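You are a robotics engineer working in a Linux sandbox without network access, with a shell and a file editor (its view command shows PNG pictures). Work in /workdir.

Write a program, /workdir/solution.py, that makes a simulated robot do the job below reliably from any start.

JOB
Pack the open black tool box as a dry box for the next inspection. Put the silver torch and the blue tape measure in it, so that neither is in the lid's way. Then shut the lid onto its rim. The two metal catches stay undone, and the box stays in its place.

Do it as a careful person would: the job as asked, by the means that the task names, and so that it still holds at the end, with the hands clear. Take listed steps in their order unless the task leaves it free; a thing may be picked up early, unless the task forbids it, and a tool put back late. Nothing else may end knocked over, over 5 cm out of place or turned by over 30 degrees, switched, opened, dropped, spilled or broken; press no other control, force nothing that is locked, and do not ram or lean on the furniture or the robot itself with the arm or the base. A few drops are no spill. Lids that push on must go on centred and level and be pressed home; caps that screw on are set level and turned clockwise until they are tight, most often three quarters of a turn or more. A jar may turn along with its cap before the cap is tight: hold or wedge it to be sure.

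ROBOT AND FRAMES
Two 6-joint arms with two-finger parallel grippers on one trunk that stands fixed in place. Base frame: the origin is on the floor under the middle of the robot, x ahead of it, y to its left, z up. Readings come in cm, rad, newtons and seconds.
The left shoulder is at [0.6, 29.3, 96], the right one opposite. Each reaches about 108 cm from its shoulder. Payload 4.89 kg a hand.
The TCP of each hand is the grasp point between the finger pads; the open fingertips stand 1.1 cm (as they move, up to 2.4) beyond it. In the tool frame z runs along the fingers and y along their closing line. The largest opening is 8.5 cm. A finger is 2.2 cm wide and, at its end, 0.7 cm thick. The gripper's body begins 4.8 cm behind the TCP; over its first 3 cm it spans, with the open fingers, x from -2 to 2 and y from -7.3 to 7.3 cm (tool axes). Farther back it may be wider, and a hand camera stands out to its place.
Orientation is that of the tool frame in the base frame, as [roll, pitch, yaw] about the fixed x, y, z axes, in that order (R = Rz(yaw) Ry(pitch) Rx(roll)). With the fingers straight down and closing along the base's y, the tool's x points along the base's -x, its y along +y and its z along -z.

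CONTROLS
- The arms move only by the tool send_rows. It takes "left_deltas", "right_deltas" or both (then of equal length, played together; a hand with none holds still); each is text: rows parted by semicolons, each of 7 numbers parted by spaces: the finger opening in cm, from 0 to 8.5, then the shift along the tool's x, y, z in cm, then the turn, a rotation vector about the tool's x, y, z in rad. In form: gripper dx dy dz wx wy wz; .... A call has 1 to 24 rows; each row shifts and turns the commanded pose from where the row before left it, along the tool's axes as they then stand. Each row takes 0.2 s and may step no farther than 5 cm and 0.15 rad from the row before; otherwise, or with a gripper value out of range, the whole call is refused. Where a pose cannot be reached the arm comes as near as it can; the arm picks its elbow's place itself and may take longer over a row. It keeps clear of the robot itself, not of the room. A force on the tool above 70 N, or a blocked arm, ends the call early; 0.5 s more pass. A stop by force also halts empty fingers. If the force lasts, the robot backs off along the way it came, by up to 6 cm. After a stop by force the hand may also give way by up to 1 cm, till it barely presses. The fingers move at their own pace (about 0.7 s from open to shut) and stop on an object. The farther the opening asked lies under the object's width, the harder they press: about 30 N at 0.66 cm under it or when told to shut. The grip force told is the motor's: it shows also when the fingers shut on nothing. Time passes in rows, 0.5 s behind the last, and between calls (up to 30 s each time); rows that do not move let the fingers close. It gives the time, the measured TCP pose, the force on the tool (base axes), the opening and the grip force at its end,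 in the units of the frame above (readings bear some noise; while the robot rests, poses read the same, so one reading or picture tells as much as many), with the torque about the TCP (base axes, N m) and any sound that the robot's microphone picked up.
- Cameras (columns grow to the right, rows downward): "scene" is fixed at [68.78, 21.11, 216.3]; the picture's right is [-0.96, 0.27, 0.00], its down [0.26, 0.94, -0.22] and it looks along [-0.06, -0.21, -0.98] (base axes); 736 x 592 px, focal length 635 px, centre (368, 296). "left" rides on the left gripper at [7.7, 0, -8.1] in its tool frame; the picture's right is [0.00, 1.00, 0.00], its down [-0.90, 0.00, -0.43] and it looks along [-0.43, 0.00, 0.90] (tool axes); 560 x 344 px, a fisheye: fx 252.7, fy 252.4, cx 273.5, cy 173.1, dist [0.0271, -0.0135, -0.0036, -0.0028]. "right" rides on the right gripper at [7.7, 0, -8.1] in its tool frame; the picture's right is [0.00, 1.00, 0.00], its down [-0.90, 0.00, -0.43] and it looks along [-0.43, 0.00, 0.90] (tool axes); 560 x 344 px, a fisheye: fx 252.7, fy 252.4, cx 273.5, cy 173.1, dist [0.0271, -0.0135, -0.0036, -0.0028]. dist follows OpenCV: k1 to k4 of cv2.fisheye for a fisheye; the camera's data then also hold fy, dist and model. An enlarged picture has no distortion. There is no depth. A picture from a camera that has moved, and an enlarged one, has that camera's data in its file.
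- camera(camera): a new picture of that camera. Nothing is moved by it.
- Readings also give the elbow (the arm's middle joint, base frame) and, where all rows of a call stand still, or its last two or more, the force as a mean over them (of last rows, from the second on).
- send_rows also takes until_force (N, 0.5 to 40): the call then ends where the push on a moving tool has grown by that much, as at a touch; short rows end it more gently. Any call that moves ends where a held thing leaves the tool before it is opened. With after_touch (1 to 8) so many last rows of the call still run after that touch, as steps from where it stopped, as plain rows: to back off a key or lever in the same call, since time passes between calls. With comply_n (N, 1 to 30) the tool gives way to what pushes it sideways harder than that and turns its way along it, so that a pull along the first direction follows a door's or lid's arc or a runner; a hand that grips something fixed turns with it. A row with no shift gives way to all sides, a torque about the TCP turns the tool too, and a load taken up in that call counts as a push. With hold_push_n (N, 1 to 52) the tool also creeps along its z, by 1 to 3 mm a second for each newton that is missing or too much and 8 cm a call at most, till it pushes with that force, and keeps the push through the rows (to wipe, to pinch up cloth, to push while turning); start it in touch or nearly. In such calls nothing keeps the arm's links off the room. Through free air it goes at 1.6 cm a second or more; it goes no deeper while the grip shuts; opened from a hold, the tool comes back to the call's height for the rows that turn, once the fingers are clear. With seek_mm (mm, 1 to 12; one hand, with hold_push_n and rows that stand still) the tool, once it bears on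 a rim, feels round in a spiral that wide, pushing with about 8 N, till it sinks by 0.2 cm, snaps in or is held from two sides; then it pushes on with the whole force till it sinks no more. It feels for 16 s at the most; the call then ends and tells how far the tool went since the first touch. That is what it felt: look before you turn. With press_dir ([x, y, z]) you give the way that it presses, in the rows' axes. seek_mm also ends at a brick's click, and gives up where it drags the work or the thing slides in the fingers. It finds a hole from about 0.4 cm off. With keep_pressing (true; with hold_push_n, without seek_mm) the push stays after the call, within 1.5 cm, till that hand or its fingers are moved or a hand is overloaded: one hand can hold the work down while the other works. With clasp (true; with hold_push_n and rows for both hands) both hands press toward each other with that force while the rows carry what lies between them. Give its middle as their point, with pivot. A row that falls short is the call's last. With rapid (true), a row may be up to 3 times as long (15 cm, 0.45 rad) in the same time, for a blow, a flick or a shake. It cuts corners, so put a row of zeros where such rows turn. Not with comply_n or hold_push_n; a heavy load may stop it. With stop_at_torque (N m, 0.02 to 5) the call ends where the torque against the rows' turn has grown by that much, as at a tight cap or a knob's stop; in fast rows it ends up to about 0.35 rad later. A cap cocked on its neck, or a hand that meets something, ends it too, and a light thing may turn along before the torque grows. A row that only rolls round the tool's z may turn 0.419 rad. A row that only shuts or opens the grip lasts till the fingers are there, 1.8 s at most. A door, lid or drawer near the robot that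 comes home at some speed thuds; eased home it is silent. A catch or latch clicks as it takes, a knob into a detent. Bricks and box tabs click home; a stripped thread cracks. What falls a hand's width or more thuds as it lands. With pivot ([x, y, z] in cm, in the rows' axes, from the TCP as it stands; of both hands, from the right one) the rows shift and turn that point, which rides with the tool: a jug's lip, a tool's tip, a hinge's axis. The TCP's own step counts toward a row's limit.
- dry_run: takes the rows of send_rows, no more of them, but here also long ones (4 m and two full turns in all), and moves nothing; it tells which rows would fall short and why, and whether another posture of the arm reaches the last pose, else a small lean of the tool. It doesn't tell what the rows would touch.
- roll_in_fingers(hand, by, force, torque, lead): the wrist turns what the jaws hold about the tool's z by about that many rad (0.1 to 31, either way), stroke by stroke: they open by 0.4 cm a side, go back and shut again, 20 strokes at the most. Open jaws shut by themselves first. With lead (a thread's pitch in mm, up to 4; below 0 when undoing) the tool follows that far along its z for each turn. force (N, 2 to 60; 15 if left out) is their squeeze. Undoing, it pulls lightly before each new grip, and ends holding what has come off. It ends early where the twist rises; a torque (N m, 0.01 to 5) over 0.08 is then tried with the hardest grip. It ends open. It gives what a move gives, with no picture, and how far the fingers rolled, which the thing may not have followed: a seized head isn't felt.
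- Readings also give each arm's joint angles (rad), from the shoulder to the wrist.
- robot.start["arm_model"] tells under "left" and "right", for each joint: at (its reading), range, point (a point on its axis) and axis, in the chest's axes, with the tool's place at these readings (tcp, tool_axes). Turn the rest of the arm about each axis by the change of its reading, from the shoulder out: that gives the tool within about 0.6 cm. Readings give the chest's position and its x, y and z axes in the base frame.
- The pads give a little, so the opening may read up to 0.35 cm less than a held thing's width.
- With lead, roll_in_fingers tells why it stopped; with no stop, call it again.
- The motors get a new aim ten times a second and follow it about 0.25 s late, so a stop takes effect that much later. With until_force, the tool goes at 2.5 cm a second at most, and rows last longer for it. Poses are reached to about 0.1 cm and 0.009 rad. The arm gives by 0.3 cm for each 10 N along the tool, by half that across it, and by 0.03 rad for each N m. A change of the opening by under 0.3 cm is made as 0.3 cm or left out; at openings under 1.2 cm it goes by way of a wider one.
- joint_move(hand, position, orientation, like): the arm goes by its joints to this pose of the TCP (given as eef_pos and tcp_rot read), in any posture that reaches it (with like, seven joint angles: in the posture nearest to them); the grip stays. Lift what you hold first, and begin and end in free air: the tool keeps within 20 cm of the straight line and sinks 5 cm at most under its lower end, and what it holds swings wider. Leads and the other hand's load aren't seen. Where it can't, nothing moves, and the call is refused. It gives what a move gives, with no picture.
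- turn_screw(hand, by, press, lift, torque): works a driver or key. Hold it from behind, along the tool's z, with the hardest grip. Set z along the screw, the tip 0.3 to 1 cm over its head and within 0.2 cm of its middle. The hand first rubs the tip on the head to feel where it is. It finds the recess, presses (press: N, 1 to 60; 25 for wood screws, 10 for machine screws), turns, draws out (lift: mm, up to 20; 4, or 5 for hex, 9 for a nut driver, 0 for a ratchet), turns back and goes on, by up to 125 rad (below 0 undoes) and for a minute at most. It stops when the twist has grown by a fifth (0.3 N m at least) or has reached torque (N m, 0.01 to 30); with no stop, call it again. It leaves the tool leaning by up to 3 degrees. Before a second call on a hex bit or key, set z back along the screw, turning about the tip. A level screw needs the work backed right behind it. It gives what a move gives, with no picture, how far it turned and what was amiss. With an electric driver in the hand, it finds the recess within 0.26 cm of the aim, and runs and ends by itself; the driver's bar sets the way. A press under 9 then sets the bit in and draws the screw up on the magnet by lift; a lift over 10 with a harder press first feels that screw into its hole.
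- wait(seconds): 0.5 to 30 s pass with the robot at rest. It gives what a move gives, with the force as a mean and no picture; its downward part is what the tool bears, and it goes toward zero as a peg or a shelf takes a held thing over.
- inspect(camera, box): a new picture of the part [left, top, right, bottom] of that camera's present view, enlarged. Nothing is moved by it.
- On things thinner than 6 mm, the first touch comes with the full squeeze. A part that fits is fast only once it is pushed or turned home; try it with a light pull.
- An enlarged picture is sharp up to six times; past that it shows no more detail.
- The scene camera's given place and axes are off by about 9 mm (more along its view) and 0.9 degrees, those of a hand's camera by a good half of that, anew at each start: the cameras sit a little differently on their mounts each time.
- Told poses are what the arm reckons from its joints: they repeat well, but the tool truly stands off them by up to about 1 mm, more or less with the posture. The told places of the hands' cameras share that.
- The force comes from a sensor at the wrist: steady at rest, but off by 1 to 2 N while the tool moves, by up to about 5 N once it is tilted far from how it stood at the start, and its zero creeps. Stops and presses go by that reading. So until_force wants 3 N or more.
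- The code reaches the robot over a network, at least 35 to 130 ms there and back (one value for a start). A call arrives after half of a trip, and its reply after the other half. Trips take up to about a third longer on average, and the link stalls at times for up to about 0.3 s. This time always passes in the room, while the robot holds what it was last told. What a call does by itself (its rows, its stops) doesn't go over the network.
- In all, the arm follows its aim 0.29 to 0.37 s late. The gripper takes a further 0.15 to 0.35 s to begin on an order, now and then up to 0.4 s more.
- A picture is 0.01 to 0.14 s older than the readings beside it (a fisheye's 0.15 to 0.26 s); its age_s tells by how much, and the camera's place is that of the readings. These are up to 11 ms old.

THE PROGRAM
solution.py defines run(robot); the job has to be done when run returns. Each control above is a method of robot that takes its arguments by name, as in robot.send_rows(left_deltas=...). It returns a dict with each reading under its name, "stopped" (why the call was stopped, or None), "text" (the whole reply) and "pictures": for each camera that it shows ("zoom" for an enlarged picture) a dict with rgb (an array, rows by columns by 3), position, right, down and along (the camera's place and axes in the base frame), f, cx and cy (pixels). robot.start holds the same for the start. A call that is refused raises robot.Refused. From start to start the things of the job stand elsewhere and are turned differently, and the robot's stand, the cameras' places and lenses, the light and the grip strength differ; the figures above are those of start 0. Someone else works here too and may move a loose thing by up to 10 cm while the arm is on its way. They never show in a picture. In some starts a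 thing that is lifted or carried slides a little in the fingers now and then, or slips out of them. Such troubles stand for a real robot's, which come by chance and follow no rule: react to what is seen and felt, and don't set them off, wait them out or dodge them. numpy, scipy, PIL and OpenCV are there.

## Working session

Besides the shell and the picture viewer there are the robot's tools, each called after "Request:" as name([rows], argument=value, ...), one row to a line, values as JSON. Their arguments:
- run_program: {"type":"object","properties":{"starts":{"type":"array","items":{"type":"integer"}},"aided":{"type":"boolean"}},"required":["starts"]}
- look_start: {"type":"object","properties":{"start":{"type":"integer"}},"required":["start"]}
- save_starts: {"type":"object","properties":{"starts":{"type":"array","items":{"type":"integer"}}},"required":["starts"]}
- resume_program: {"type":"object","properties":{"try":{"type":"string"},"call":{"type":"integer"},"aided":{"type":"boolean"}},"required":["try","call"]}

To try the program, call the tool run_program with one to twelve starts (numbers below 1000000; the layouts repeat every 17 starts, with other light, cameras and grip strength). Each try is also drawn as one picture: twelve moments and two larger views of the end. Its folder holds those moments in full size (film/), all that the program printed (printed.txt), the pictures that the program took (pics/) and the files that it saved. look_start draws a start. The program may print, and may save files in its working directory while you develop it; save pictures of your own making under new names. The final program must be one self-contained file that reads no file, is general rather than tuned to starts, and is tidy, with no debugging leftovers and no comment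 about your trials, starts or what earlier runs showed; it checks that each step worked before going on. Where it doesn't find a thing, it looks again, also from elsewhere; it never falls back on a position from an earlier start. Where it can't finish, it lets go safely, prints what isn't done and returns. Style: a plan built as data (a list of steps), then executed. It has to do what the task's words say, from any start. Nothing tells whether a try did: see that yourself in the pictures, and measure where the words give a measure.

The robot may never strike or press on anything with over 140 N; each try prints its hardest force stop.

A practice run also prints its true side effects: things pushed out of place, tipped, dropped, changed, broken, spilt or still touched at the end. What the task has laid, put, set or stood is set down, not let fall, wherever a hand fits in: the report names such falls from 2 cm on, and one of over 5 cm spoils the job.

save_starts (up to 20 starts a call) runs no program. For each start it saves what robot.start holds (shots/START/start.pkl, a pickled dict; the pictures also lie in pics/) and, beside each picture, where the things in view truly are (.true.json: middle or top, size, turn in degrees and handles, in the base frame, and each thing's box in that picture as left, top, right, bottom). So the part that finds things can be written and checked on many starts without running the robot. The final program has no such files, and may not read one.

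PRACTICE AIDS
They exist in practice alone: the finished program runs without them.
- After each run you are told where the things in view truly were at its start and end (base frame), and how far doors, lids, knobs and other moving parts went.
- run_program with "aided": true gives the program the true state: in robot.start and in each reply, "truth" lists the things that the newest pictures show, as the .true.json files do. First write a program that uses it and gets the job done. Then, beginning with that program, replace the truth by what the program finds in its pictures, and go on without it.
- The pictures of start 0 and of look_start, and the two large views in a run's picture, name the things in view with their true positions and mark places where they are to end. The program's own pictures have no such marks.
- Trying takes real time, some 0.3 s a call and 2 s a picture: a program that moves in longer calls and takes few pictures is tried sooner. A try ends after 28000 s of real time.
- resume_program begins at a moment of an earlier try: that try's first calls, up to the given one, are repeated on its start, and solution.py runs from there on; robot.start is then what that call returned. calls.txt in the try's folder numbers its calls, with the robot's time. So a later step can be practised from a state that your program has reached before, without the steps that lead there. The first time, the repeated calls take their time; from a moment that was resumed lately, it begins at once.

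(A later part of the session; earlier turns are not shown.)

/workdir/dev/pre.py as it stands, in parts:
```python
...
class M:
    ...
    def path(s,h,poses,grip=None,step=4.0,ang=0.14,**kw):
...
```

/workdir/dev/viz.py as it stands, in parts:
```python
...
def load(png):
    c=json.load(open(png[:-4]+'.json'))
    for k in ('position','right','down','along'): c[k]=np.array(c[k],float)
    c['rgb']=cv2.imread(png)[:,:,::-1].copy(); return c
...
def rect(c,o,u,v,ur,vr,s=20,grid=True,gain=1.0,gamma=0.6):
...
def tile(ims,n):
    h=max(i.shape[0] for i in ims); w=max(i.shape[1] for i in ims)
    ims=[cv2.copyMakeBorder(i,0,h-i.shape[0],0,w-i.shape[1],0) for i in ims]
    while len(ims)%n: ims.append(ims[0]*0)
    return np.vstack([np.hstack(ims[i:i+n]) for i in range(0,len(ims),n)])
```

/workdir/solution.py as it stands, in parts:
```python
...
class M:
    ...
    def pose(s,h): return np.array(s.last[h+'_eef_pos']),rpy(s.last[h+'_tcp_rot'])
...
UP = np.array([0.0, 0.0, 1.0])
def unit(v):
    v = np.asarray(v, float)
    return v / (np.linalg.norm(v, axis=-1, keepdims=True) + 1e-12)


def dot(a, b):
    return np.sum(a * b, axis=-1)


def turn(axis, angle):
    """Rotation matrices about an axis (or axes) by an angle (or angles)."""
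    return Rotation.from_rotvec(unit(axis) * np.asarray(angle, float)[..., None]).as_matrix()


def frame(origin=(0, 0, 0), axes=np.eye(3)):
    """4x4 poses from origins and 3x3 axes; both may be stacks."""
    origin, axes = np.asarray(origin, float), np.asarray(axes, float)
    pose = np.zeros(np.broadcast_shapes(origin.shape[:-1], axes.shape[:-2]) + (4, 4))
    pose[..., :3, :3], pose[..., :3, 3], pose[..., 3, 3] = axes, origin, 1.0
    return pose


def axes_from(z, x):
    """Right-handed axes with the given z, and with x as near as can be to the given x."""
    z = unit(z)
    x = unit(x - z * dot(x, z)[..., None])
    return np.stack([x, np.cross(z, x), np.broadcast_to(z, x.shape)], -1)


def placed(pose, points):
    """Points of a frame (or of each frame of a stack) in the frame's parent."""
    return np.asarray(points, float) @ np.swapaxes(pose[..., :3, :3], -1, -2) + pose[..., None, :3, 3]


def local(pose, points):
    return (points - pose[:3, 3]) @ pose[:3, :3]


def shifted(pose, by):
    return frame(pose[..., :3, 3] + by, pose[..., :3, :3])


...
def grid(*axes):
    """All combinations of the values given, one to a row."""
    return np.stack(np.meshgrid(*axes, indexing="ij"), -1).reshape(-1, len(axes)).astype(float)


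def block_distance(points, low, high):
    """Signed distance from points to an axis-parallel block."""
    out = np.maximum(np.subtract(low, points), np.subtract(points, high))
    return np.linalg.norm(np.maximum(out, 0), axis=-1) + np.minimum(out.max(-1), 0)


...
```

Request:
run_program(starts=[10], aided=true)

```text
start 10: the program ran to its end; ended at 23 s after 14 calls; force stops 0; side effects: none; picture: runs/008_start10/film.png
truly, at the start (base frame, cm): torch middle [66.8, -40.9, 95.2], turned 105.0 degrees; tool box middle [61.2, 10.3, 99.1], turned 87.0 degrees; tape measure middle [66.2, 39.1, 96.3], turned -152.0 degrees; tool box lid middle [43.3, 11.1, 114.8], turned to 105.0 degrees (shut 0.0, open 105.0)
truly, at the end (base frame, cm): torch middle [66.8, -40.9, 95.2], turned 105.0 degrees; tool box middle [61.2, 10.3, 99.1], turned 87.0 degrees; tape measure middle [66.2, 39.1, 96.3], turned -152.0 degrees; tool box lid middle [43.3, 11.1, 114.8], turned to 105.0 degrees (shut 0.0, open 105.0); right tool box catch middle [74.8, 20.9, 101.4], turned to 90.0 degrees (shut 0.0, open 90.0)
truly, parts that move: tool box lid turns from 0 (shut) to 105 (open) degrees: 105 at the start, 105 to 105 on the way, 105 at the end; kitchen scale tare button slides from 0 (shut) to 2 (open) mm: -0 at the start, -0 to -0 on the way, -0 at the end; left tool box catch turns from 0 (shut) to 90 (open) degrees: 90 at the start, 90 to 90 on the way, 90 at the end; right tool box catch turns from 0 (shut) to 90 (open) degrees: 90 at the start, 90 to 90 on the way, 90 at the end
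right [ 37.3 -19.4 123.2] [-0.44 -0.54  1.93  0.84  0.56 -2.21]
(5.6, [37.41, -19.37, 123.22], [1.4, 2.3, -0.5], 8.5, None)
right [ 42.5 -18.9 135.4] [-0.28 -0.29  1.44  0.84  0.67 -1.96]
(7.2, [42.49, -18.88, 135.39], [0.8, 1.9, -1.1], 8.5, None)
right [ 64.3 -41.  115.8] [-0.2   0.28  1.17  1.3   1.6  -0.2 ]
(13.4, [64.18, -41.09, 115.64], [0.3, 0.7, -0.2], 8.5, None)
left [ 46.4  11.  141.4] [0.32  nan  nan  nan 1.43 0.29]
left [ 64.2  39.  115.7] [-0.17  0.29  1.17  1.29  1.6  -0.16]
(21.2, [64.27, 39.03, 115.67], [-0.3, -0.3, -0.5], 8.5, None)
```

```bash
cd /workdir; python3 -c "
import sys; sys.path.insert(0,'dev')
from viz import *
f=sorted(glob.glob('runs/008_start10/pics/*zoom*.png'));print(f)
C=[load(x) for x in f]
t=np.radians(105); y=np.radians(87.4); a=np.array([np.cos(y),np.sin(y),0]); fw=np.array([np.sin(y),-np.cos(y),0]); U=np.array([0,0,1.])
r=np.cos(t)*fw+np.sin(t)*U; n=-np.sin(t)*fw+np.cos(t)*U; H=np.array([50.2,10.8,105.4])
A=rect(C[0],H,r,n,(0,26),(-4,12),s=28)
B=rect(C[1],H-3.2*a,r,n,(16,26),(-3,8),s=45)
y=np.radians(105); Cc=rect(C[2],[66.8,-40.9,95],[np.cos(y),np.sin(y),0],[-np.sin(y),np.cos(y),0],(-11,11),(-5,5),s=36,gamma=1)
y=np.radians(-152); D=rect(C[3],[66.2,39.1,97],[np.cos(y),np.sin(y),0],[-np.sin(y),np.cos(y),0],(-6,6),(-4,4),s=45,gamma=0.8)
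cv2.imwrite('view/a.png',tile([A,B,Cc,D],2))"
```

```text
['runs/008_start10/pics/004_zoom.png', 'runs/008_start10/pics/006_zoom.png', 'runs/008_start10/pics/010_zoom.png', 'runs/008_start10/pics/015_zoom.png']
```

View /workdir/view/a.png

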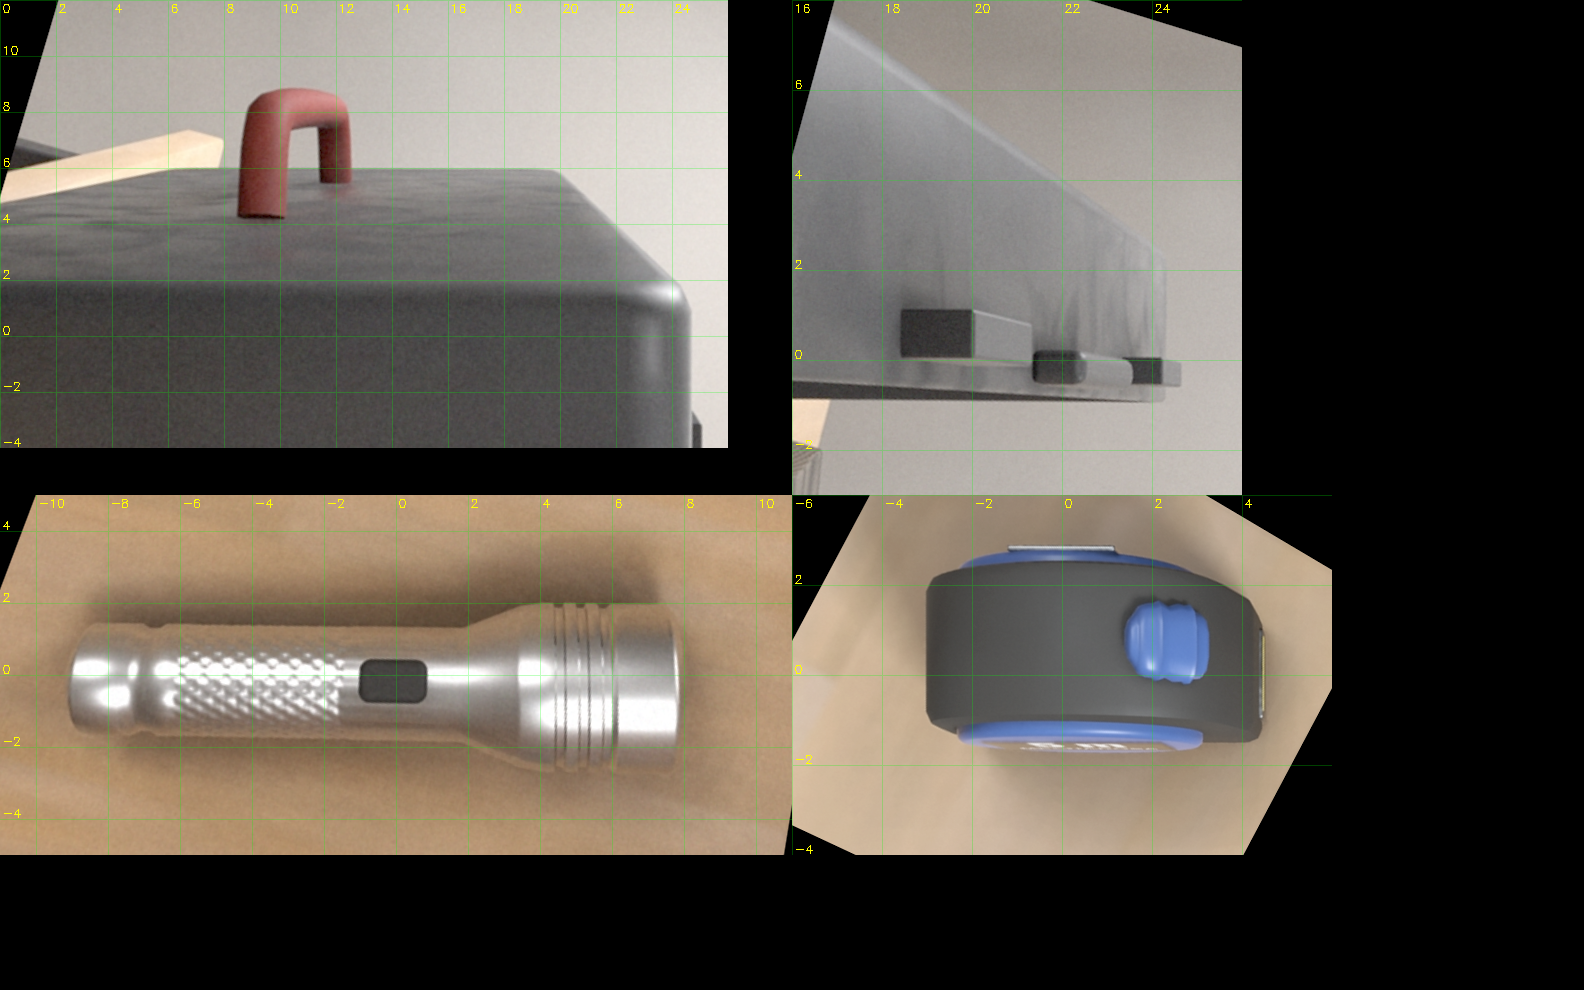

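```bash
cd /workdir; cat > src/00_head.py <<'EOF'
"""Pack the torch and the tape measure into the tool box and ease its lid shut.

Lengths are in cm and angles in rad. A pose is a 4x4 matrix in the robot's base frame.
"""

from dataclasses import dataclass

import cv2
import numpy as np
from scipy import ndimage
from scipy.sparse.csgraph import dijkstra
from scipy.spatial.transform import Rotation

SIDES = ("left", "right")
FULL_OPENING = 8.5


class Trouble(Exception):
    """A step cannot be finished."""


EOF
cat > src/20_shapes.py <<'EOF'
# ---------------------------------------------------------------- shapes of the things

# Box frame: origin under its middle, x along the hinge, y towards the hinge, z up.
# Lid frame: origin on the hinge, axes as those of the box while the lid is shut.
BOX_X, BOX_Y, BOX_Z = 20.0, 10.75, 12.3
WALL = 0.4
HINGE = np.array([0.0, 11.0, 12.4])
LID_OPEN = np.radians(105)
LID_FRONT, LID_DEPTH = -21.75, 5.2
TAB_FRONT, TAB_UNDER, TAB_TOP = -22.95, 0.25, 0.95
BAR = np.array([0.0, -11.0, 8.1])
BAR_WIDTH = 1.4
CATCH_X = 11.2


def lid_pose(box, angle):
    return box @ frame(HINGE, turn([-1, 0, 0], angle))


def body_distance(points):
    """Distance from points of the box frame to its walls and catches."""
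    outer = block_distance(points, [-BOX_X, -BOX_Y, 0], [BOX_X, BOX_Y, BOX_Z])
    inner = block_distance(points, [WALL - BOX_X, WALL - BOX_Y, -99], [BOX_X - WALL, BOX_Y - WALL, 99])
    folded = np.concatenate([np.abs(points[..., :1]), points[..., 1:]], -1)
    catch = block_distance(folded, [CATCH_X - 2.3, -15.7, 7.2], [CATCH_X + 2.3, -BOX_Y, 10.0])
    return np.minimum(np.maximum(outer, -inner), catch)


def lid_distance(points):
    """Distance from points of the lid frame to the lid with its tabs and handle."""
    outer = block_distance(points, [-BOX_X, LID_FRONT, 0], [BOX_X, -0.2, LID_DEPTH])
    inner = block_distance(points, [WALL - BOX_X, LID_FRONT + WALL, -99], [BOX_X - WALL, -0.6, LID_DEPTH - WALL])
    tabs = block_distance(points, [-13.6, TAB_FRONT, 0], [13.6, LID_FRONT, 1.2])
    handle = block_distance(points, [-7.5, BAR[1] - 0.7, LID_DEPTH], [7.5, BAR[1] + 0.7, BAR[2] + 0.7])
    return np.minimum(np.maximum(outer, -inner), np.minimum(tabs, handle))


@dataclass
class Form:
    """One way in which a thing rests. Its frame lies under its middle, with z up; the jaws close along y."""

    balls: np.ndarray      # x, y, z and radius of the balls that fill it
    holds: list            # points to put between the pads
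    width: float           # across the jaws
    pitches: tuple         # leans of the hand about the jaws' closing line, in degrees
    rolls: tuple           # leans of the hand about the thing's x, in degrees
    round: bool            # it keeps its pose when it is gripped with a roll


def torch_axis(x):
    """Points on the axis of a lying torch; its head is at +x and lifts that end."""
    x = np.asarray(x, float)
    return np.stack([x, 0 * x, 1.93 + 0.055 * x], -1)


def torch_radius(x):
    return np.interp(x, [2.6, 4.6], [1.5, 2.2])


_along = np.array([-7.0, -5.0, -3.0, -1.0, 1.0, 3.0, 5.0, 6.8])
TORCH = Form(np.column_stack([torch_axis(_along), torch_radius(_along) + 0.15]),
             [torch_axis(-2.0), torch_axis(-4.0)], 3.0,
             (0, 15, -15, 30, -30, 45, -45, 55, -55), (0, 10, -10, 20, -20, 30, -30), True)
_discs = np.column_stack([grid([-1.7, 1.7], [0], [1.9, 4.8]), np.full(4, 2.15)])
TAPE_UPRIGHT = Form(_discs, [np.array([-0.2, 0, 3.6])], 4.0,
                    (0, 15, -15, 30, -30, 45, -45, 60, -60), (0, 8, -8, 16, -16), False)
TAPE_FLAT = Form(np.column_stack([grid([-1.7, 1.7], [-1.45, 1.45], [2.0]), np.full(4, 2.0)]),
                 [np.array([0, 0, 2.0])], 6.7, (0, 15, -15, 30, -30, 45, -45), (0,), False)


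@dataclass
class Sighting:
    form: Form
    pose: np.ndarray

    def balls(self):
        return np.column_stack([placed(self.pose, self.form.balls[:, :3]), self.form.balls[:, 3]])


EOF
cat > src/30_arm.py <<'EOF'
# ---------------------------------------------------------------- the robot's body

FINGER_BALLS = 26
HAND_BALLS = 52
CAMERA_IN_TOOL = frame([7.7, 0, -8.1], axes_from(np.array([-0.43, 0, 0.9]), np.array([0.0, 1, 0])))


def fingertip(opening):
    """How far the fingertips stand beyond the TCP."""
    return np.sqrt(5.7 ** 2 - (np.asarray(opening) / 2 - 0.6) ** 2) - 3.3


def hand_balls(opening):
    """Balls (x, y, z, radius) that fill the gripper, in the tool frame: fingers first, then the rest."""
    half, tip = np.asarray(opening, float) / 2, fingertip(opening)
    finger = [(x, half + 0.35, tip - 0.35, 0.35) for x in (-0.8, 0, 0.8)]
    finger += [(x, half + 0.65, tip - back, 0.65) for x in (-0.5, 0.5) for back in (1.3, 2.3, 3.3)]
    finger += [(x, half + y, tip - back, 1.0) for x in (-0.7, 0.7) for y, back in ((1.0, 4.5), (2.3, 5.1))]
    knee_y, knee_z = np.interp(half, [0, 2.5, 4.25], [5.6, 6.4, 6.3]), -6.5 - 0.6 * half
    links = [(0, (half + 2.4) * (1 - k) + knee_y * k, (tip - 5.1) * (1 - k) + knee_z * k, 0.95) for k in (0.35, 0.7, 1)]
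    links += [(x, 0.6 * (half + 0.7) + 0.52, 0.6 * (tip - 4.4) - 3.2, 0.9) for x in (-1.1, 1.1)]
    links += [(0, 1.0, -6.8, 2.0), (0, 2.4, -8.8, 2.1), (0, 4.8, -8.5, 1.2), (-4.2, 0.8, -9.8, 1.7), (-4.2, 0.8, -11.5, 1.7)]
    trunk = [(8.1, 0, -10.3, 2.3), (5.3, 0, -12, 1.3)] + [(0, 0, z, 4.1) for z in (-12.3, -15, -18, -21)]
    balls = [(x, s * y, z, r) for part in (finger, links) for s in (-1, 1) for x, y, z, r in part] + trunk
    return np.stack([np.stack(np.broadcast_arrays(half, *ball)[1:], -1) for ball in balls], -2)


def carried(poses, balls):
    """Balls of the tool frame in the base frame."""
    centres = placed(poses, balls[..., :3])
    return np.concatenate([centres, np.broadcast_to(balls[..., 3:], centres.shape[:-1] + (1,))], -1)


class Arm:
    """Closed-form kinematics of one arm in its starting posture (elbow up); the right arm mirrors the left."""

    def __init__(self, side, start):
        model = start["arm_model"][side]
        point, axis = np.array(model["point"]), np.array(model["axis"])
        across = np.eye(3) - np.outer(axis[1], axis[1])
        self.side = side
        self.mirror = np.array([1.0, 1.0 if side == "left" else -1.0, 1.0])
        self.base = (point[0] + start["chest position"]) * self.mirror
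        self.upper = np.linalg.norm(across @ (point[3] - point[1]))
        self.fore = np.linalg.norm(across @ (point[4] - point[3]))
        self.offset = abs((point[5] - point[0]) @ axis[1])
        link = (point[6] - point[5]) @ axis[5]
        self.link = abs(link)
        self.hand = np.linalg.norm(model["tcp"] - point[5] - link * axis[5])
        self.limits = np.delete(model["range"], 2, 0) + [0.1, -0.1]
        self.limits[2, 0] = 0.3               # the elbow never quite straight
        self.limits[4] = 0.3, np.pi - 0.3     # the wrist clear of its singular postures

    def forward(self, joints):
        """The tool's poses and the balls that fill the arm's links."""
        q = np.moveaxis(np.asarray(joints, float)[..., None], -2, 0)
        out = np.concatenate([np.cos(q[0]), -np.sin(q[0]), 0 * q[0]], -1)
        side = np.cross(UP, out)

        def pitched(angle):
            return out * np.sin(angle) + UP * np.cos(angle)

        elbow = self.base + self.upper * pitched(q[1])
        wrist = elbow + self.fore * pitched(q[1] + q[2])
        link = pitched(q[1] + q[2] - q[3] + np.pi / 2)
        bend = wrist - self.offset * side
        centre = bend + self.link * link
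        z = pitched(q[1] + q[2] - q[3] + np.pi) * np.sin(q[4]) - side * np.cos(q[4])
        x = np.cross(z, link) * np.sin(q[5]) - link * np.cos(q[5])
        balls = [(self.base + k * (elbow - self.base) - 13.8 * side, 6.3) for k in (0.4, 0.6, 0.8, 1)]
        balls += [(elbow - k * side, 6.3) for k in (0, 7)]
        balls += [(elbow + k * (wrist - elbow) - 0.7 * side, 4.4) for k in np.linspace(0.2, 0.9, 8)]
        balls += [(wrist - k * side, 4.8) for k in (-1.5, 2, 6)]
        balls += [(bend + k * link, 4.6) for k in (-2, 1.5, 5.5)]
        balls += [(centre + k * z, 4.6) for k in (-2, 1)]
        balls = np.stack([np.concatenate([at * self.mirror, 0 * q[0] + r], -1) for at, r in balls], -2)
        return frame((centre + self.hand * z) * self.mirror, axes_from(z * self.mirror, x * self.mirror)), balls

    def inverse(self, poses):
        """Joint angles for tool poses; NaN where they are out of reach."""
        z, x = poses[..., :3, 2] * self.mirror, poses[..., :3, 0] * self.mirror
        centre = poses[..., :3, 3] * self.mirror - self.hand * z - self.base
        with np.errstate(invalid="ignore"):
            radius = np.hypot(centre[..., 0], centre[..., 1])
            q0 = -np.arctan2(centre[..., 1], centre[..., 0]) - np.arcsin(self.offset / radius)
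            out = np.stack([np.cos(q0), -np.sin(q0), 0 * q0], -1)
            side = np.cross(UP, out)
            q4 = np.arccos(-dot(z, side))
            link = unit(np.cross(z, side))
            wrist = centre - self.link * link
            far, high = dot(wrist, out), wrist[..., 2]
            q2 = np.arccos((far ** 2 + high ** 2 - self.upper ** 2 - self.fore ** 2) / (2 * self.upper * self.fore))
        q1 = np.arctan2(far, high) - np.arctan2(self.fore * np.sin(q2), self.upper + self.fore * np.cos(q2))
        q3 = q1 + q2 + np.pi / 2 - np.arctan2(dot(link, out), link[..., 2])
        q3 = (q3 + np.pi / 2) % (2 * np.pi) - np.pi / 2
        q5 = np.arctan2(dot(x, np.cross(z, link)), -dot(x, link))
        return np.stack([q0, q1, q2, q3, q4, q5], -1)

    def slack(self, joints):
        """How far the joints are from their limits; negative where a posture is not allowed."""
        return np.nan_to_num(np.minimum(joints - self.limits[:, 0], self.limits[:, 1] - joints).min(-1), nan=-1)


EOF
cat > src/40_room.py <<'EOF'
# ---------------------------------------------------------------- free space and routes

CRUISE = 13.5     # above the bench: clear of the box's rim and of the things lying about


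def squeeze(gap, least, ample):
    """Cost of a gap: none when ample, 1 when least, infinite below that."""
    return np.where(gap < least, np.inf, np.clip((ample - gap) / (ample - least), 0, 1) ** 2)


class Room:
    """What is known of the surroundings."""

    def __init__(self):
        self.box = None
        self.lid = LID_OPEN
        self.things = {}
        self.arms = {}
        self.clutter = None

    @property
    def bench(self):
        return self.box[2, 3]

    def gap(self, balls, side, ignore=None, lid=None):
        """Clearance of each ball from the box, the lid, the job's things and the rest of the robot."""
        points = balls[..., :3]
        lid = lid_pose(self.box, self.lid if lid is None else lid)
        gap = np.minimum(body_distance(local(self.box, points)), lid_distance(placed(np.linalg.inv(lid), points)))
        gap = np.minimum(gap, np.hypot(points[..., 0], points[..., 1]) - 8)
        gap = np.minimum(gap, block_distance(points, [-15, -60, 0], [22, 60, 84]))
        others = [seen.balls() for name, seen in self.things.items() if name != ignore]
        others += [arm + [0, 0, 0, 4] for name, arm in self.arms.items() if name != side]
        for ball in np.vstack(others + [np.zeros((0, 4))]):
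            gap = np.minimum(gap, np.sqrt(dot(points - ball[:3], points - ball[:3])) - ball[3])
        return gap - balls[..., 3]

    def height(self, balls):
        return balls[..., 2] - balls[..., 3] - self.bench

    def crowding(self, balls):
        """How deep the balls come into the space that other things on the bench may fill."""
        if self.clutter is None:
            return np.zeros(balls.shape[:-1])
        return np.maximum(1.0 + balls[..., 3] - self.clutter.distance(balls[..., :3]), 0)

    def strain(self, arm, ways, opening, load=None, ignore=None, lid=None, touching=False):
        """Cost of each way (ways x poses x 4 x 4) for the arm; infinite where it collides or cannot reach."""
        cost = np.full(len(ways), np.inf)
        joints = arm.inverse(ways)
        slack = arm.slack(joints).min(-1)
        fit = (slack > 0) & (np.abs(np.diff(np.nan_to_num(joints), axis=-2)).max((-1, -2), initial=0) < 1)
        if not fit.any():
            return cost
        links = arm.forward(joints[fit])[1]
        hand = carried(ways[fit], hand_balls(opening)[..., FINGER_BALLS * touching:, :])
        link_gap = np.minimum(self.gap(links, arm.side, ignore, lid), self.height(links) - 3).min((-1, -2))
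        hand_gap = self.gap(hand, arm.side, ignore, lid).min((-1, -2))
        body_height = self.height(hand[..., FINGER_BALLS - HAND_BALLS:, :]).min((-1, -2))
        total = (squeeze(link_gap, 0.6, 4) + squeeze(hand_gap, 0.4, 2.5) + squeeze(body_height, 0.8, 2.5)
                 + 0.5 * squeeze(slack[fit], 0, 0.25)
                 + 0.6 * self.crowding(hand).max((-1, -2)) + 0.6 * self.crowding(links).max((-1, -2)))
        if load is not None:
            total += squeeze(self.gap(carried(ways[fit], load), arm.side, ignore, lid).min((-1, -2)), -0.4, 2.5)
        cost[fit] = total
        return cost

    def route(self, arm, start, goal, opening, load=None):
        """Tool poses along a free way between two postures, by a lazily checked road map; None if there is none."""
        tool = hand_balls(opening) if load is None else np.vstack([hand_balls(opening), load])

        def assess(joints):
            poses, links = arm.forward(joints)
            balls = np.concatenate([links, carried(poses, tool)], -2)
            low = self.height(balls) + self.crowding(balls) * 0
            gap = np.minimum(self.gap(balls, arm.side).min(-1), low.min(-1) - CRUISE + 2.5)
            toll = 1 + 2 * squeeze(gap, -99, 5) * 0 + 0.6 * np.clip(4.5 - gap, 0, 3)
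            if load is not None:
                toll += self.fall_risk(poses[..., :3, 3])
            return gap, toll

        def postures(a, b):
            return np.linspace(a, b, int(np.abs(b - a) @ sway / 1.5) + 2)

        sway = np.array([70.0, 70, 50, 30, 25, 8])
        ends = np.stack([start, goal])
        end_gaps = assess(ends)[0]
        random = np.random.default_rng(0)
        for count, spread in ((150, 0.25), (600, 0.45)):
            part = random.uniform(-0.1, 1.1, (count, 1))
            jitter = random.normal(0, spread, (count, 6)) * random.uniform(0.2, 1, (count, 1)) * [1, 1, 1, 1, 1, 0.7]
            nodes = start + part * (goal - start) + jitter
            nodes = nodes[arm.slack(nodes) > 0]
            nodes = np.vstack([ends, nodes[assess(nodes)[0] > 2.5]])
            tolls = assess(nodes)[1]
            length = np.linalg.norm((nodes[:, None] - nodes) * sway, axis=-1)
            cost, checked = length * np.minimum(tolls[:, None], tolls) + 8, set()
            for _ in range(400):
                total, before = dijkstra(cost, indices=0, return_predecessors=True)
                if not np.isfinite(total[1]):
                    break
                stops = [1]
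                while stops[0] != 0:
                    stops.insert(0, before[stops[0]])
                legs = list(zip(stops, stops[1:]))
                if checked.issuperset(legs):
                    return arm.forward(np.vstack([postures(nodes[a], nodes[b]) for a, b in legs]))[0]
                for a, b in set(legs) - checked:
                    joints = postures(nodes[a], nodes[b])
                    gap, toll = assess(joints)
                    from_ends = np.linalg.norm((joints[:, None] - ends) * sway, axis=-1)
                    needed = np.minimum((end_gaps - 0.2 + 0.08 * from_ends).min(-1), 2.0)
                    cost[a, b] = cost[b, a] = length[a, b] * toll.mean() + 8 if (gap > needed).all() else np.inf
                    checked.update({(a, b), (b, a)})
        return None

    def fall_risk(self, points):
        """Extra cost of carrying a thing high, or beyond the bench."""
        risk = np.maximum(points[..., 2] - self.bench - CRUISE - 8, 0) / 15
        return risk if self.clutter is None else risk + self.clutter.beyond_bench(points)


EOF
cat > src/50_grasp.py <<'EOF'
# ---------------------------------------------------------------- planning the moves

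STANDOFF = 9.0
WAY_POSES = 4


def ways_out(poses, top):
    """Three ways from each pose up to a height: back then up, straight back, and straight up."""
    back = -poses[:, :3, 2]
    part = np.arange(1, WAY_POSES + 1)[:, None] / WAY_POSES
    ways = []
    for first, second in ((back, 0 * back + UP), (back, back), (0 * back + UP, 0 * back + UP)):
        near = STANDOFF * first[:, None]
        rest = np.maximum(top - poses[:, 2, 3] - near[:, 0, 2], 0.1) / np.maximum(second[:, 2], 0.2)
        offsets = np.concatenate([0 * near, part * near, near + part * (rest[:, None] * second)[:, None]], 1)
        ways.append(shifted(poses[:, None], offsets))
    return np.stack(ways, 1)


def grips(form, opening):
    """Tool poses in the thing's frame, with the thing's pose in the tool frame and a cost for each."""
    found = []
    for number, hold in enumerate(form.holds):
        for pitch, roll, flip in grid(np.radians(form.pitches), np.radians(form.rolls), [0, np.pi]):
            square = turn([0, 1, 0], pitch) @ np.diag([-1.0, 1, -1]) @ turn(UP, flip)
            axes = turn([1, 0, 0], roll) @ square
            corners = np.vstack([grid([-1.1, 1.1], [-w / 2 - 0.7, w / 2 + 0.7], [fingertip(w)])
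                                 for w in (form.width, opening)])
            lowest = hold[2] + (corners @ axes.T)[:, 2].min()
            back = max(fingertip(form.width) - 1.7, (0.3 - lowest) / -axes[2, 2])
            cover = fingertip(form.width) - back
            if cover < 0.25:
                continue
            tool = frame(hold - back * axes[:, 2], axes)
            held = np.linalg.inv(tool if form.round else frame(hold - back * square[:, 2], square))
            cost = (0.35 * pitch ** 2 + (1.5 if form.round else 8) * roll ** 2 + 0.5 * number
                    + 0.8 * max(1.2 - cover, 0) ** 2)
            found.append((tool, held, cost))
    return [np.array(column) for column in zip(*found)]


@dataclass
class Reach:
    """A way for one hand between a contact pose (first) and free air (last)."""

    side: str
    way: np.ndarray
    opening: float
    held: np.ndarray      # the thing's pose in the tool frame
    cost: float


def plan_drop_off(room, arm, name, form, held):
    """The best way to set a held thing down inside the box, or None."""
    spots = grid(np.linspace(-15, 15, 11), [-4.5, -2, 0, 2, 4.5], np.radians(np.arange(0, 360, 15)))
    rests = frame(spots * [1, 1, 0] + WALL * UP, turn(UP, spots[:, 2]))
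    balls = carried(rests, form.balls)
    spare = ([BOX_X - WALL, BOX_Y - WALL] - np.abs(balls[..., :2]) - balls[..., 3:]).min((-1, -2))
    rests, spare = room.box @ rests[spare > 1.5], spare[spare > 1.5]
    own_half = np.tanh(0.15 * (rests[:, :2, 3] - room.box[:2, 3]) @ room.box[:2, 0])
    away = own_half * np.sign(room.box[1, 0] or 1) * arm.mirror[1]
    wish = 0.6 * squeeze(spare, 1.5, 4.5) + 0.25 * (1 - np.abs(own_half)) - 0.1 * away * abs(room.box[1, 0])
    ways = ways_out(rests @ np.linalg.inv(held), room.bench + CRUISE + 7)
    load, opening = carried(held, form.balls), min(form.width + 1.8, FULL_OPENING)
    first = room.strain(arm, ways[:, 0, :1], opening, load, name) + wish
    best = np.argsort(first)[:80]
    ways, wish = ways[best].reshape(-1, *ways.shape[2:]), np.repeat(wish[best], ways.shape[1])
    cost = room.strain(arm, ways, opening, load, name) + wish
    pick = np.argmin(cost)
    return Reach(arm.side, ways[pick], opening, held, cost[pick]) if np.isfinite(cost[pick]) else None


def plan_pick_up(room, arms, name, near=None):
    """The best grip on a thing that also lets the hand set it down in the box; `near` favours a hand's pose."""
    seen, options = room.things[name], []
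    for spare, penalty in ((2.6, 0), (1.4, 0.6)):
        opening = min(seen.form.width + spare, FULL_OPENING)
        tools, helds, wishes = grips(seen.form, opening)
        all_ways = ways_out(seen.pose @ tools, room.bench + CRUISE + 7)
        for arm in arms.values():
            cost = np.stack([room.strain(arm, ways, opening, carried(helds, seen.form.balls)[:, None], name)
                             for ways in np.swapaxes(all_ways, 0, 1)], 1) + [0, 0.03, 0.06]
            rolled = np.abs((seen.pose @ tools)[:, 2, 1]) > 0.05
            cost[rolled, 2] = np.inf
            total = cost.min(1) + wishes + penalty
            if near is not None:
                alike = np.trace((seen.pose @ tools)[:, :3, :3] @ near[1][:3, :3].T, axis1=1, axis2=2)
                total += 0.4 * ((arm.side != near[0]) | (alike < 2.96))
            options += [Reach(arm.side, all_ways[i, cost[i].argmin()], opening, helds[i], total[i])
                        for i in np.flatnonzero(np.isfinite(total))]
    best, best_cost = None, np.inf
    for tried, option in enumerate(sorted(options, key=lambda reach: reach.cost)):
        if option.cost + 0.15 > best_cost or (best is not None and tried > 25):
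            break
        drop = plan_drop_off(room, arms[option.side], name, seen.form, option.held)
        if drop is not None and option.cost + drop.cost < best_cost:
            best, best_cost = option, option.cost + drop.cost
    return best


EOF
cat > dev/build.sh <<'EOF'
#!/bin/bash
cd /workdir; cat src/[0-9]*.py > dev/lib.py; cp dev/lib.py solution.py; for f in "$@"; do cat $f >> solution.py; done
EOF
chmod +x dev/build.sh; dev/build.sh
cat > dev/common.py <<'EOF'
import sys,json,pickle,time; sys.path.insert(0,'/workdir/dev')
from lib import *
np.set_printoptions(precision=2,suppress=True,linewidth=160)
def start(s):
    d=pickle.load(open(f'/workdir/shots/{s}/start.pkl','rb'))
    if 'pictures' not in d: d['pictures']={c:d[c] for c in ('scene','left','right')}
    return d
def truth(s):
    T={}
    for c in ['scene','left','right']:
        for t in json.load(open(f'/workdir/shots/{s}/pics/000_{c}.true.json'))['things']: T[t['name']]=t
    return T
def tpose(t): return frame([*t['centre'][:2],t['foot_top_z'][0]],turn(UP,np.radians(t['yaw'])))
def home(arm): return frame(np.array([28,50,130.])*arm.mirror,np.diag([-1.,1,-1]))
def mkroom(box,torch,tape,arms):
    r=Room(); r.box=box; r.things={'torch':Sighting(TORCH,torch),'tape measure':Sighting(TAPE_UPRIGHT,tape)}
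    for h,a in arms.items(): 
        p,l=a.forward(a.inverse(home(a))); r.arms[h]=np.vstack([l[::2],carried(p,np.array([[0,0,-4,7.],[0,0,-13,7]]))])
    return r
EOF
cat > dev/t2.py <<'EOF'
from common import *
d=start(0); arms={h:Arm(h,d) for h in SIDES}
print(hand_balls(3.).shape)
for s in range(17):
    T=truth(s); r=mkroom(tpose(T['tool box']),tpose(T['torch']),tpose(T['tape measure']),arms)
    for n in list(r.things):
        t=time.time(); p=plan_pick_up(r,arms,n)
        if p is None: print(s,n,'NONE'); continue
        t1=time.time(); form=r.things[n].form; a=arms[p.side]; dr=plan_drop_off(r,a,n,form,p.held); del r.things[n]
        t2=time.time(); ro=r.route(a,a.inverse(p.way[-1]),a.inverse(dr.way[-1]),form.width,carried(p.held,form.balls)); t3=time.time()
        r.things[n]=Sighting(form,dr.way[0]@p.held)
        print(s,n[:4],p.side,'c %.2f %.2f'%(p.cost,dr.cost),p.opening,'z',p.way[0,:3,2],'at',local(r.box,r.things[n].pose[:3,3])[:2],None if ro is None else (len(ro),ro[:,2,3].max().round(),ro[:,0,3].min().round()),'t %.1f %.1f'%(t1-t,t3-t2))
EOF
cd dev; python3 t2.py
```

```text
(52, 4)Traceback (most recent call last):
  File "/workdir/dev/t2.py", line 7, in <module>
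    t=time.time(); p=plan_pick_up(r,arms,n)
                     ~~~~~~~~~~~~^^^^^^^^^^
  File "/workdir/dev/lib.py", line 473, in plan_pick_up
    cost = np.stack([room.strain(arm, ways, opening, carried(helds, seen.form.balls)[:, None], name)
                     ~~~~~~~~~~~^^^^^^^^^^^^^^^^^^^^^^^^^^^^^^^^^^^^^^^^^^^^^^^^^^^^^^^^^^^^^^^^^^^^
  File "/workdir/dev/lib.py", line 334, in strain
    total += squeeze(self.gap(carried(ways[fit], load), arm.side, ignore, lid).min((-1, -2)), -0.4, 2.5)
                              ~~~~~~~^^^^^^^^^^^^^^^^^
  File "/workdir/dev/lib.py", line 197, in carried
    centres = placed(poses, balls[..., :3])
  File "/workdir/dev/lib.py", line 58, in placed
    return np.asarray(points, float) @ np.swapaxes(pose[..., :3, :3], -1, -2) + pose[..., None, :3, 3]
           ~~~~~~~~~~~~~~~~~~~~~~~~~~^~~~~~~~~~~~~~~~~~~~~~~~~~~~~~~~~~~~~~~~
ValueError: operands could not be broadcast together with remapped shapes [original->remapped]: (124,1,8,3)->(124,1,newaxis,newaxis) (9,9,3,3)->(9,9,newaxis,newaxis)  and requested shape (8,3)
```

```bash
cd /workdir; python3 - <<'EOF'
p='src/40_room.py'; s=open(p).read()
s=s.replace("""            total += squeeze(self.gap(carried(ways[fit], load), arm.side, ignore, lid).min((-1, -2)), -0.4, 2.5)
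""","""            load = np.broadcast_to(load, (len(ways),) + load.shape[-2:])[fit, None]
            total += squeeze(self.gap(carried(ways[fit], load), arm.side, ignore).min((-1, -2)), -0.4, 2.5)
""")
s=s.replace("self.height(balls) + self.crowding(balls) * 0","self.height(balls)").replace("1 + 2 * squeeze(gap, -99, 5) * 0 + 0.6","1 + 0.6")
open(p,'w').write(s)
p='src/50_grasp.py'; s=open(p).read()
s=s.replace("carried(helds, seen.form.balls)[:, None]","carried(helds, seen.form.balls)")
open(p,'w').write(s)
EOF
dev/build.sh; cd dev; python3 t2.py
```

```text
(52, 4)
0 torc right c 0.00 -0.00 5.6 z [ 0.  0. -1.] at [ 6. -0.] (136, np.float64(132.0), np.float64(55.0)) t 0.9 0.1
0 tape left c 0.00 -0.07 6.6 z [ 0.  0. -1.] at [-12.  -2.] (117, np.float64(133.0), np.float64(51.0)) t 0.8 0.3
1 torc right c 0.00 0.05 5.6 z [ 0.  0. -1.] at [6. 0.] (92, np.float64(116.0), np.float64(59.0)) t 0.8 0.1
1 tape left c 0.18 0.93 6.6 z [-0.41 -0.28 -0.87] at [-9.  2.] (178, np.float64(146.0), np.float64(39.0)) t 8.1 0.4
2 torc right c 0.00 0.00 5.6 z [ 0.  0. -1.] at [ 6. -0.] (107, np.float64(134.0), np.float64(57.0)) t 0.9 0.3
2 tape left c 0.00 -0.06 6.6 z [ 0.  0. -1.] at [-12.  -2.] (74, np.float64(124.0), np.float64(57.0)) t 1.0 0.3
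3 torc right c 0.23 0.03 5.6 z [ 0.47  0.16 -0.87] at [6. 2.] (177, np.float64(117.0), np.float64(54.0)) t 0.9 0.2
3 tape left c 0.00 -0.07 6.6 z [ 0.  0. -1.] at [-12.  -2.] (104, np.float64(132.0), np.float64(53.0)) t 0.7 0.1
4 torch NONE
4 tape left c 0.00 0.04 6.6 z [ 0.  0. -1.] at [12.  2.] (80, np.float64(130.0), np.float64(57.0)) t 0.7 0.1
5 torc right c 0.63 0.07 5.6 z [-0.1   0.33 -0.94] at [-6. -2.] (104, np.float64(132.0), np.float64(62.0)) t 0.8 0.1
5 tape measure NONE
6 torc right c 0.00 0.00 5.6 z [ 0.  0. -1.] at [ 6. -0.] (122, np.float64(133.0), np.float64(58.0)) t 0.6 0.1
6 tape left c 0.90 -0.06 6.6 z [ 0.52 -0.19 -0.83] at [-12.   2.] (134, np.float64(134.0), np.float64(66.0)) t 0.4 0.1
7 torc right c 0.10 1.43 5.6 z [-0.47  0.16 -0.87] at [ 6. -2.] (140, np.float64(150.0), np.float64(46.0)) t 2.4 0.0
7 tape left c 0.10 0.54 6.6 z [ 0.49  0.11 -0.87] at [6.  4.5] (126, np.float64(133.0), np.float64(63.0)) t 2.4 0.2
8 torc right c 0.00 0.02 5.6 z [ 0.  0. -1.] at [6. 0.] (112, np.float64(117.0), np.float64(57.0)) t 0.6 0.2
8 tape left c 0.00 -0.03 6.6 z [ 0.  0. -1.] at [-12.  -2.] (64, np.float64(122.0), np.float64(56.0)) t 0.9 0.2
9 torch NONE
9 tape left c 0.00 0.02 6.6 z [ 0.  0. -1.] at [12.  2.] (95, np.float64(135.0), np.float64(51.0)) t 0.6 0.0
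10 torc right c 0.02 0.04 5.6 z [ 0.07 -0.25 -0.97] at [-6. -0.] (116, np.float64(136.0), np.float64(60.0)) t 1.3 0.2
10 tape left c 0.02 0.12 6.6 z [-0.23 -0.12 -0.97] at [9. 0.] (61, np.float64(134.0), np.float64(59.0)) t 1.0 0.1
11 torc right c 0.00 0.01 5.6 z [ 0.  0. -1.] at [6. 0.] (80, np.float64(123.0), np.float64(54.0)) t 0.9 0.3
11 tape left c 0.15 -0.06 6.6 z [-0.02 -0.26 -0.97] at [-12.  -2.] (125, np.float64(134.0), np.float64(53.0)) t 1.0 0.2
12 torc right c 0.00 -0.00 5.6 z [ 0.  0. -1.] at [6. 0.] (93, np.float64(132.0), np.float64(58.0)) t 0.7 0.2
12 tape left c 0.00 -0.06 6.6 z [ 0.  0. -1.] at [-9.  2.] (30, np.float64(114.0), np.float64(61.0)) t 0.8 0.0
13 torc right c 0.00 -0.00 5.6 z [ 0.  0. -1.] at [6. 0.] (99, np.float64(122.0), np.float64(61.0)) t 0.8 0.7
13 tape left c 0.02 -0.07 6.6 z [ 0.  0. -1.] at [-12.  -2.] (70, np.float64(132.0), np.float64(63.0)) t 0.8 0.1
14 torc right c 0.00 0.00 5.6 z [ 0.  0. -1.] at [ 6. -0.] (99, np.float64(116.0), np.float64(53.0)) t 0.7 0.2
14 tape left c 0.00 -0.06 6.6 z [ 0.  0. -1.] at [-12.   2.] (88, np.float64(121.0), np.float64(53.0)) t 0.9 0.2
15 torc right c 0.22 -0.00 5.6 z [ 0.23  0.21 -0.95] at [6. 2.] (106, np.float64(132.0), np.float64(70.0)) t 0.5 0.1
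15 tape left c 0.00 -0.07 6.6 z [ 0.  0. -1.] at [-12.  -2.] (98, np.float64(119.0), np.float64(58.0)) t 0.8 0.2
16 torc right c 0.00 0.08 5.6 z [ 0.  0. -1.] at [-6. -0.] (112, np.float64(131.0), np.float64(51.0)) t 0.8 0.1
16 tape left c 0.22 2.16 6.6 z [ 0.53 -0.46 -0.71] at [-12.    4.5] (184, np.float64(144.0), np.float64(57.0)) t 7.3 2.2
```

```bash
cd /workdir/dev; cat > t3.py <<'EOF'
from common import *
d=start(0); arms={h:Arm(h,d) for h in SIDES}
T=truth(0); r=mkroom(tpose(T['tool box']),tpose(T['torch']),tpose(T['tape measure']),arms)
n='torch'; p=plan_pick_up(r,arms,n); form=r.things[n].form; a=arms[p.side]; dr=plan_drop_off(r,a,n,form,p.held); del r.things[n]
print(p.way[:,:3,3],dr.way[:,:3,3]); q0,q1=a.inverse(p.way[-1]),a.inverse(dr.way[-1]); print(q0,q1)
P,L=a.forward(np.linspace(q0,q1,8)); print(P[:,:3,3]); print(r.gap(L,'right').min(-1), r.height(L).min(-1), r.height(L)[0])
EOF
python3 t3.py
```

```text
[[ 72.6  -38.4   95.63]
 [ 72.6  -38.4   97.88]
 [ 72.6  -38.4  100.13]
 [ 72.6  -38.4  102.38]
 [ 72.6  -38.4  104.63]
 [ 72.6  -38.4  106.85]
 [ 72.6  -38.4  109.06]
 [ 72.6  -38.4  111.28]
 [ 72.6  -38.4  113.5 ]] [[ 73.26  -7.05  96.03]
 [ 73.26  -7.05  98.28]
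 [ 73.26  -7.05 100.53]
 [ 73.26  -7.05 102.78]
 [ 73.26  -7.05 105.03]
 [ 73.26  -7.05 107.15]
 [ 73.26  -7.05 109.26]
 [ 73.26  -7.05 111.38]
 [ 73.26  -7.05 113.5 ]]
[-0.15  0.39  1.12  1.51  1.57 -2.64] [0.3  0.67 0.69 1.36 1.57 2.1 ]
[[ 72.6  -38.4  113.5 ]
 [ 73.7  -34.26 113.68]
 [ 74.49 -29.95 113.8 ]
 [ 74.95 -25.52 113.86]
 [ 75.07 -20.98 113.85]
 [ 74.83 -16.37 113.79]
 [ 74.23 -11.71 113.68]
 [ 73.26  -7.05 113.5 ]]
[18.37 17.86 15.58 14.03 13.62 13.26 13.58 14.03] [12.43 12.16 11.87 11.55 11.22 10.86 10.47 10.07] [12.43 20.29 28.15 36.   36.   36.   38.38 38.62 38.86 39.1  39.34 39.58 39.82 40.06 39.9  39.9  39.9  40.1  40.1  40.1  42.1  39.1 ]
```

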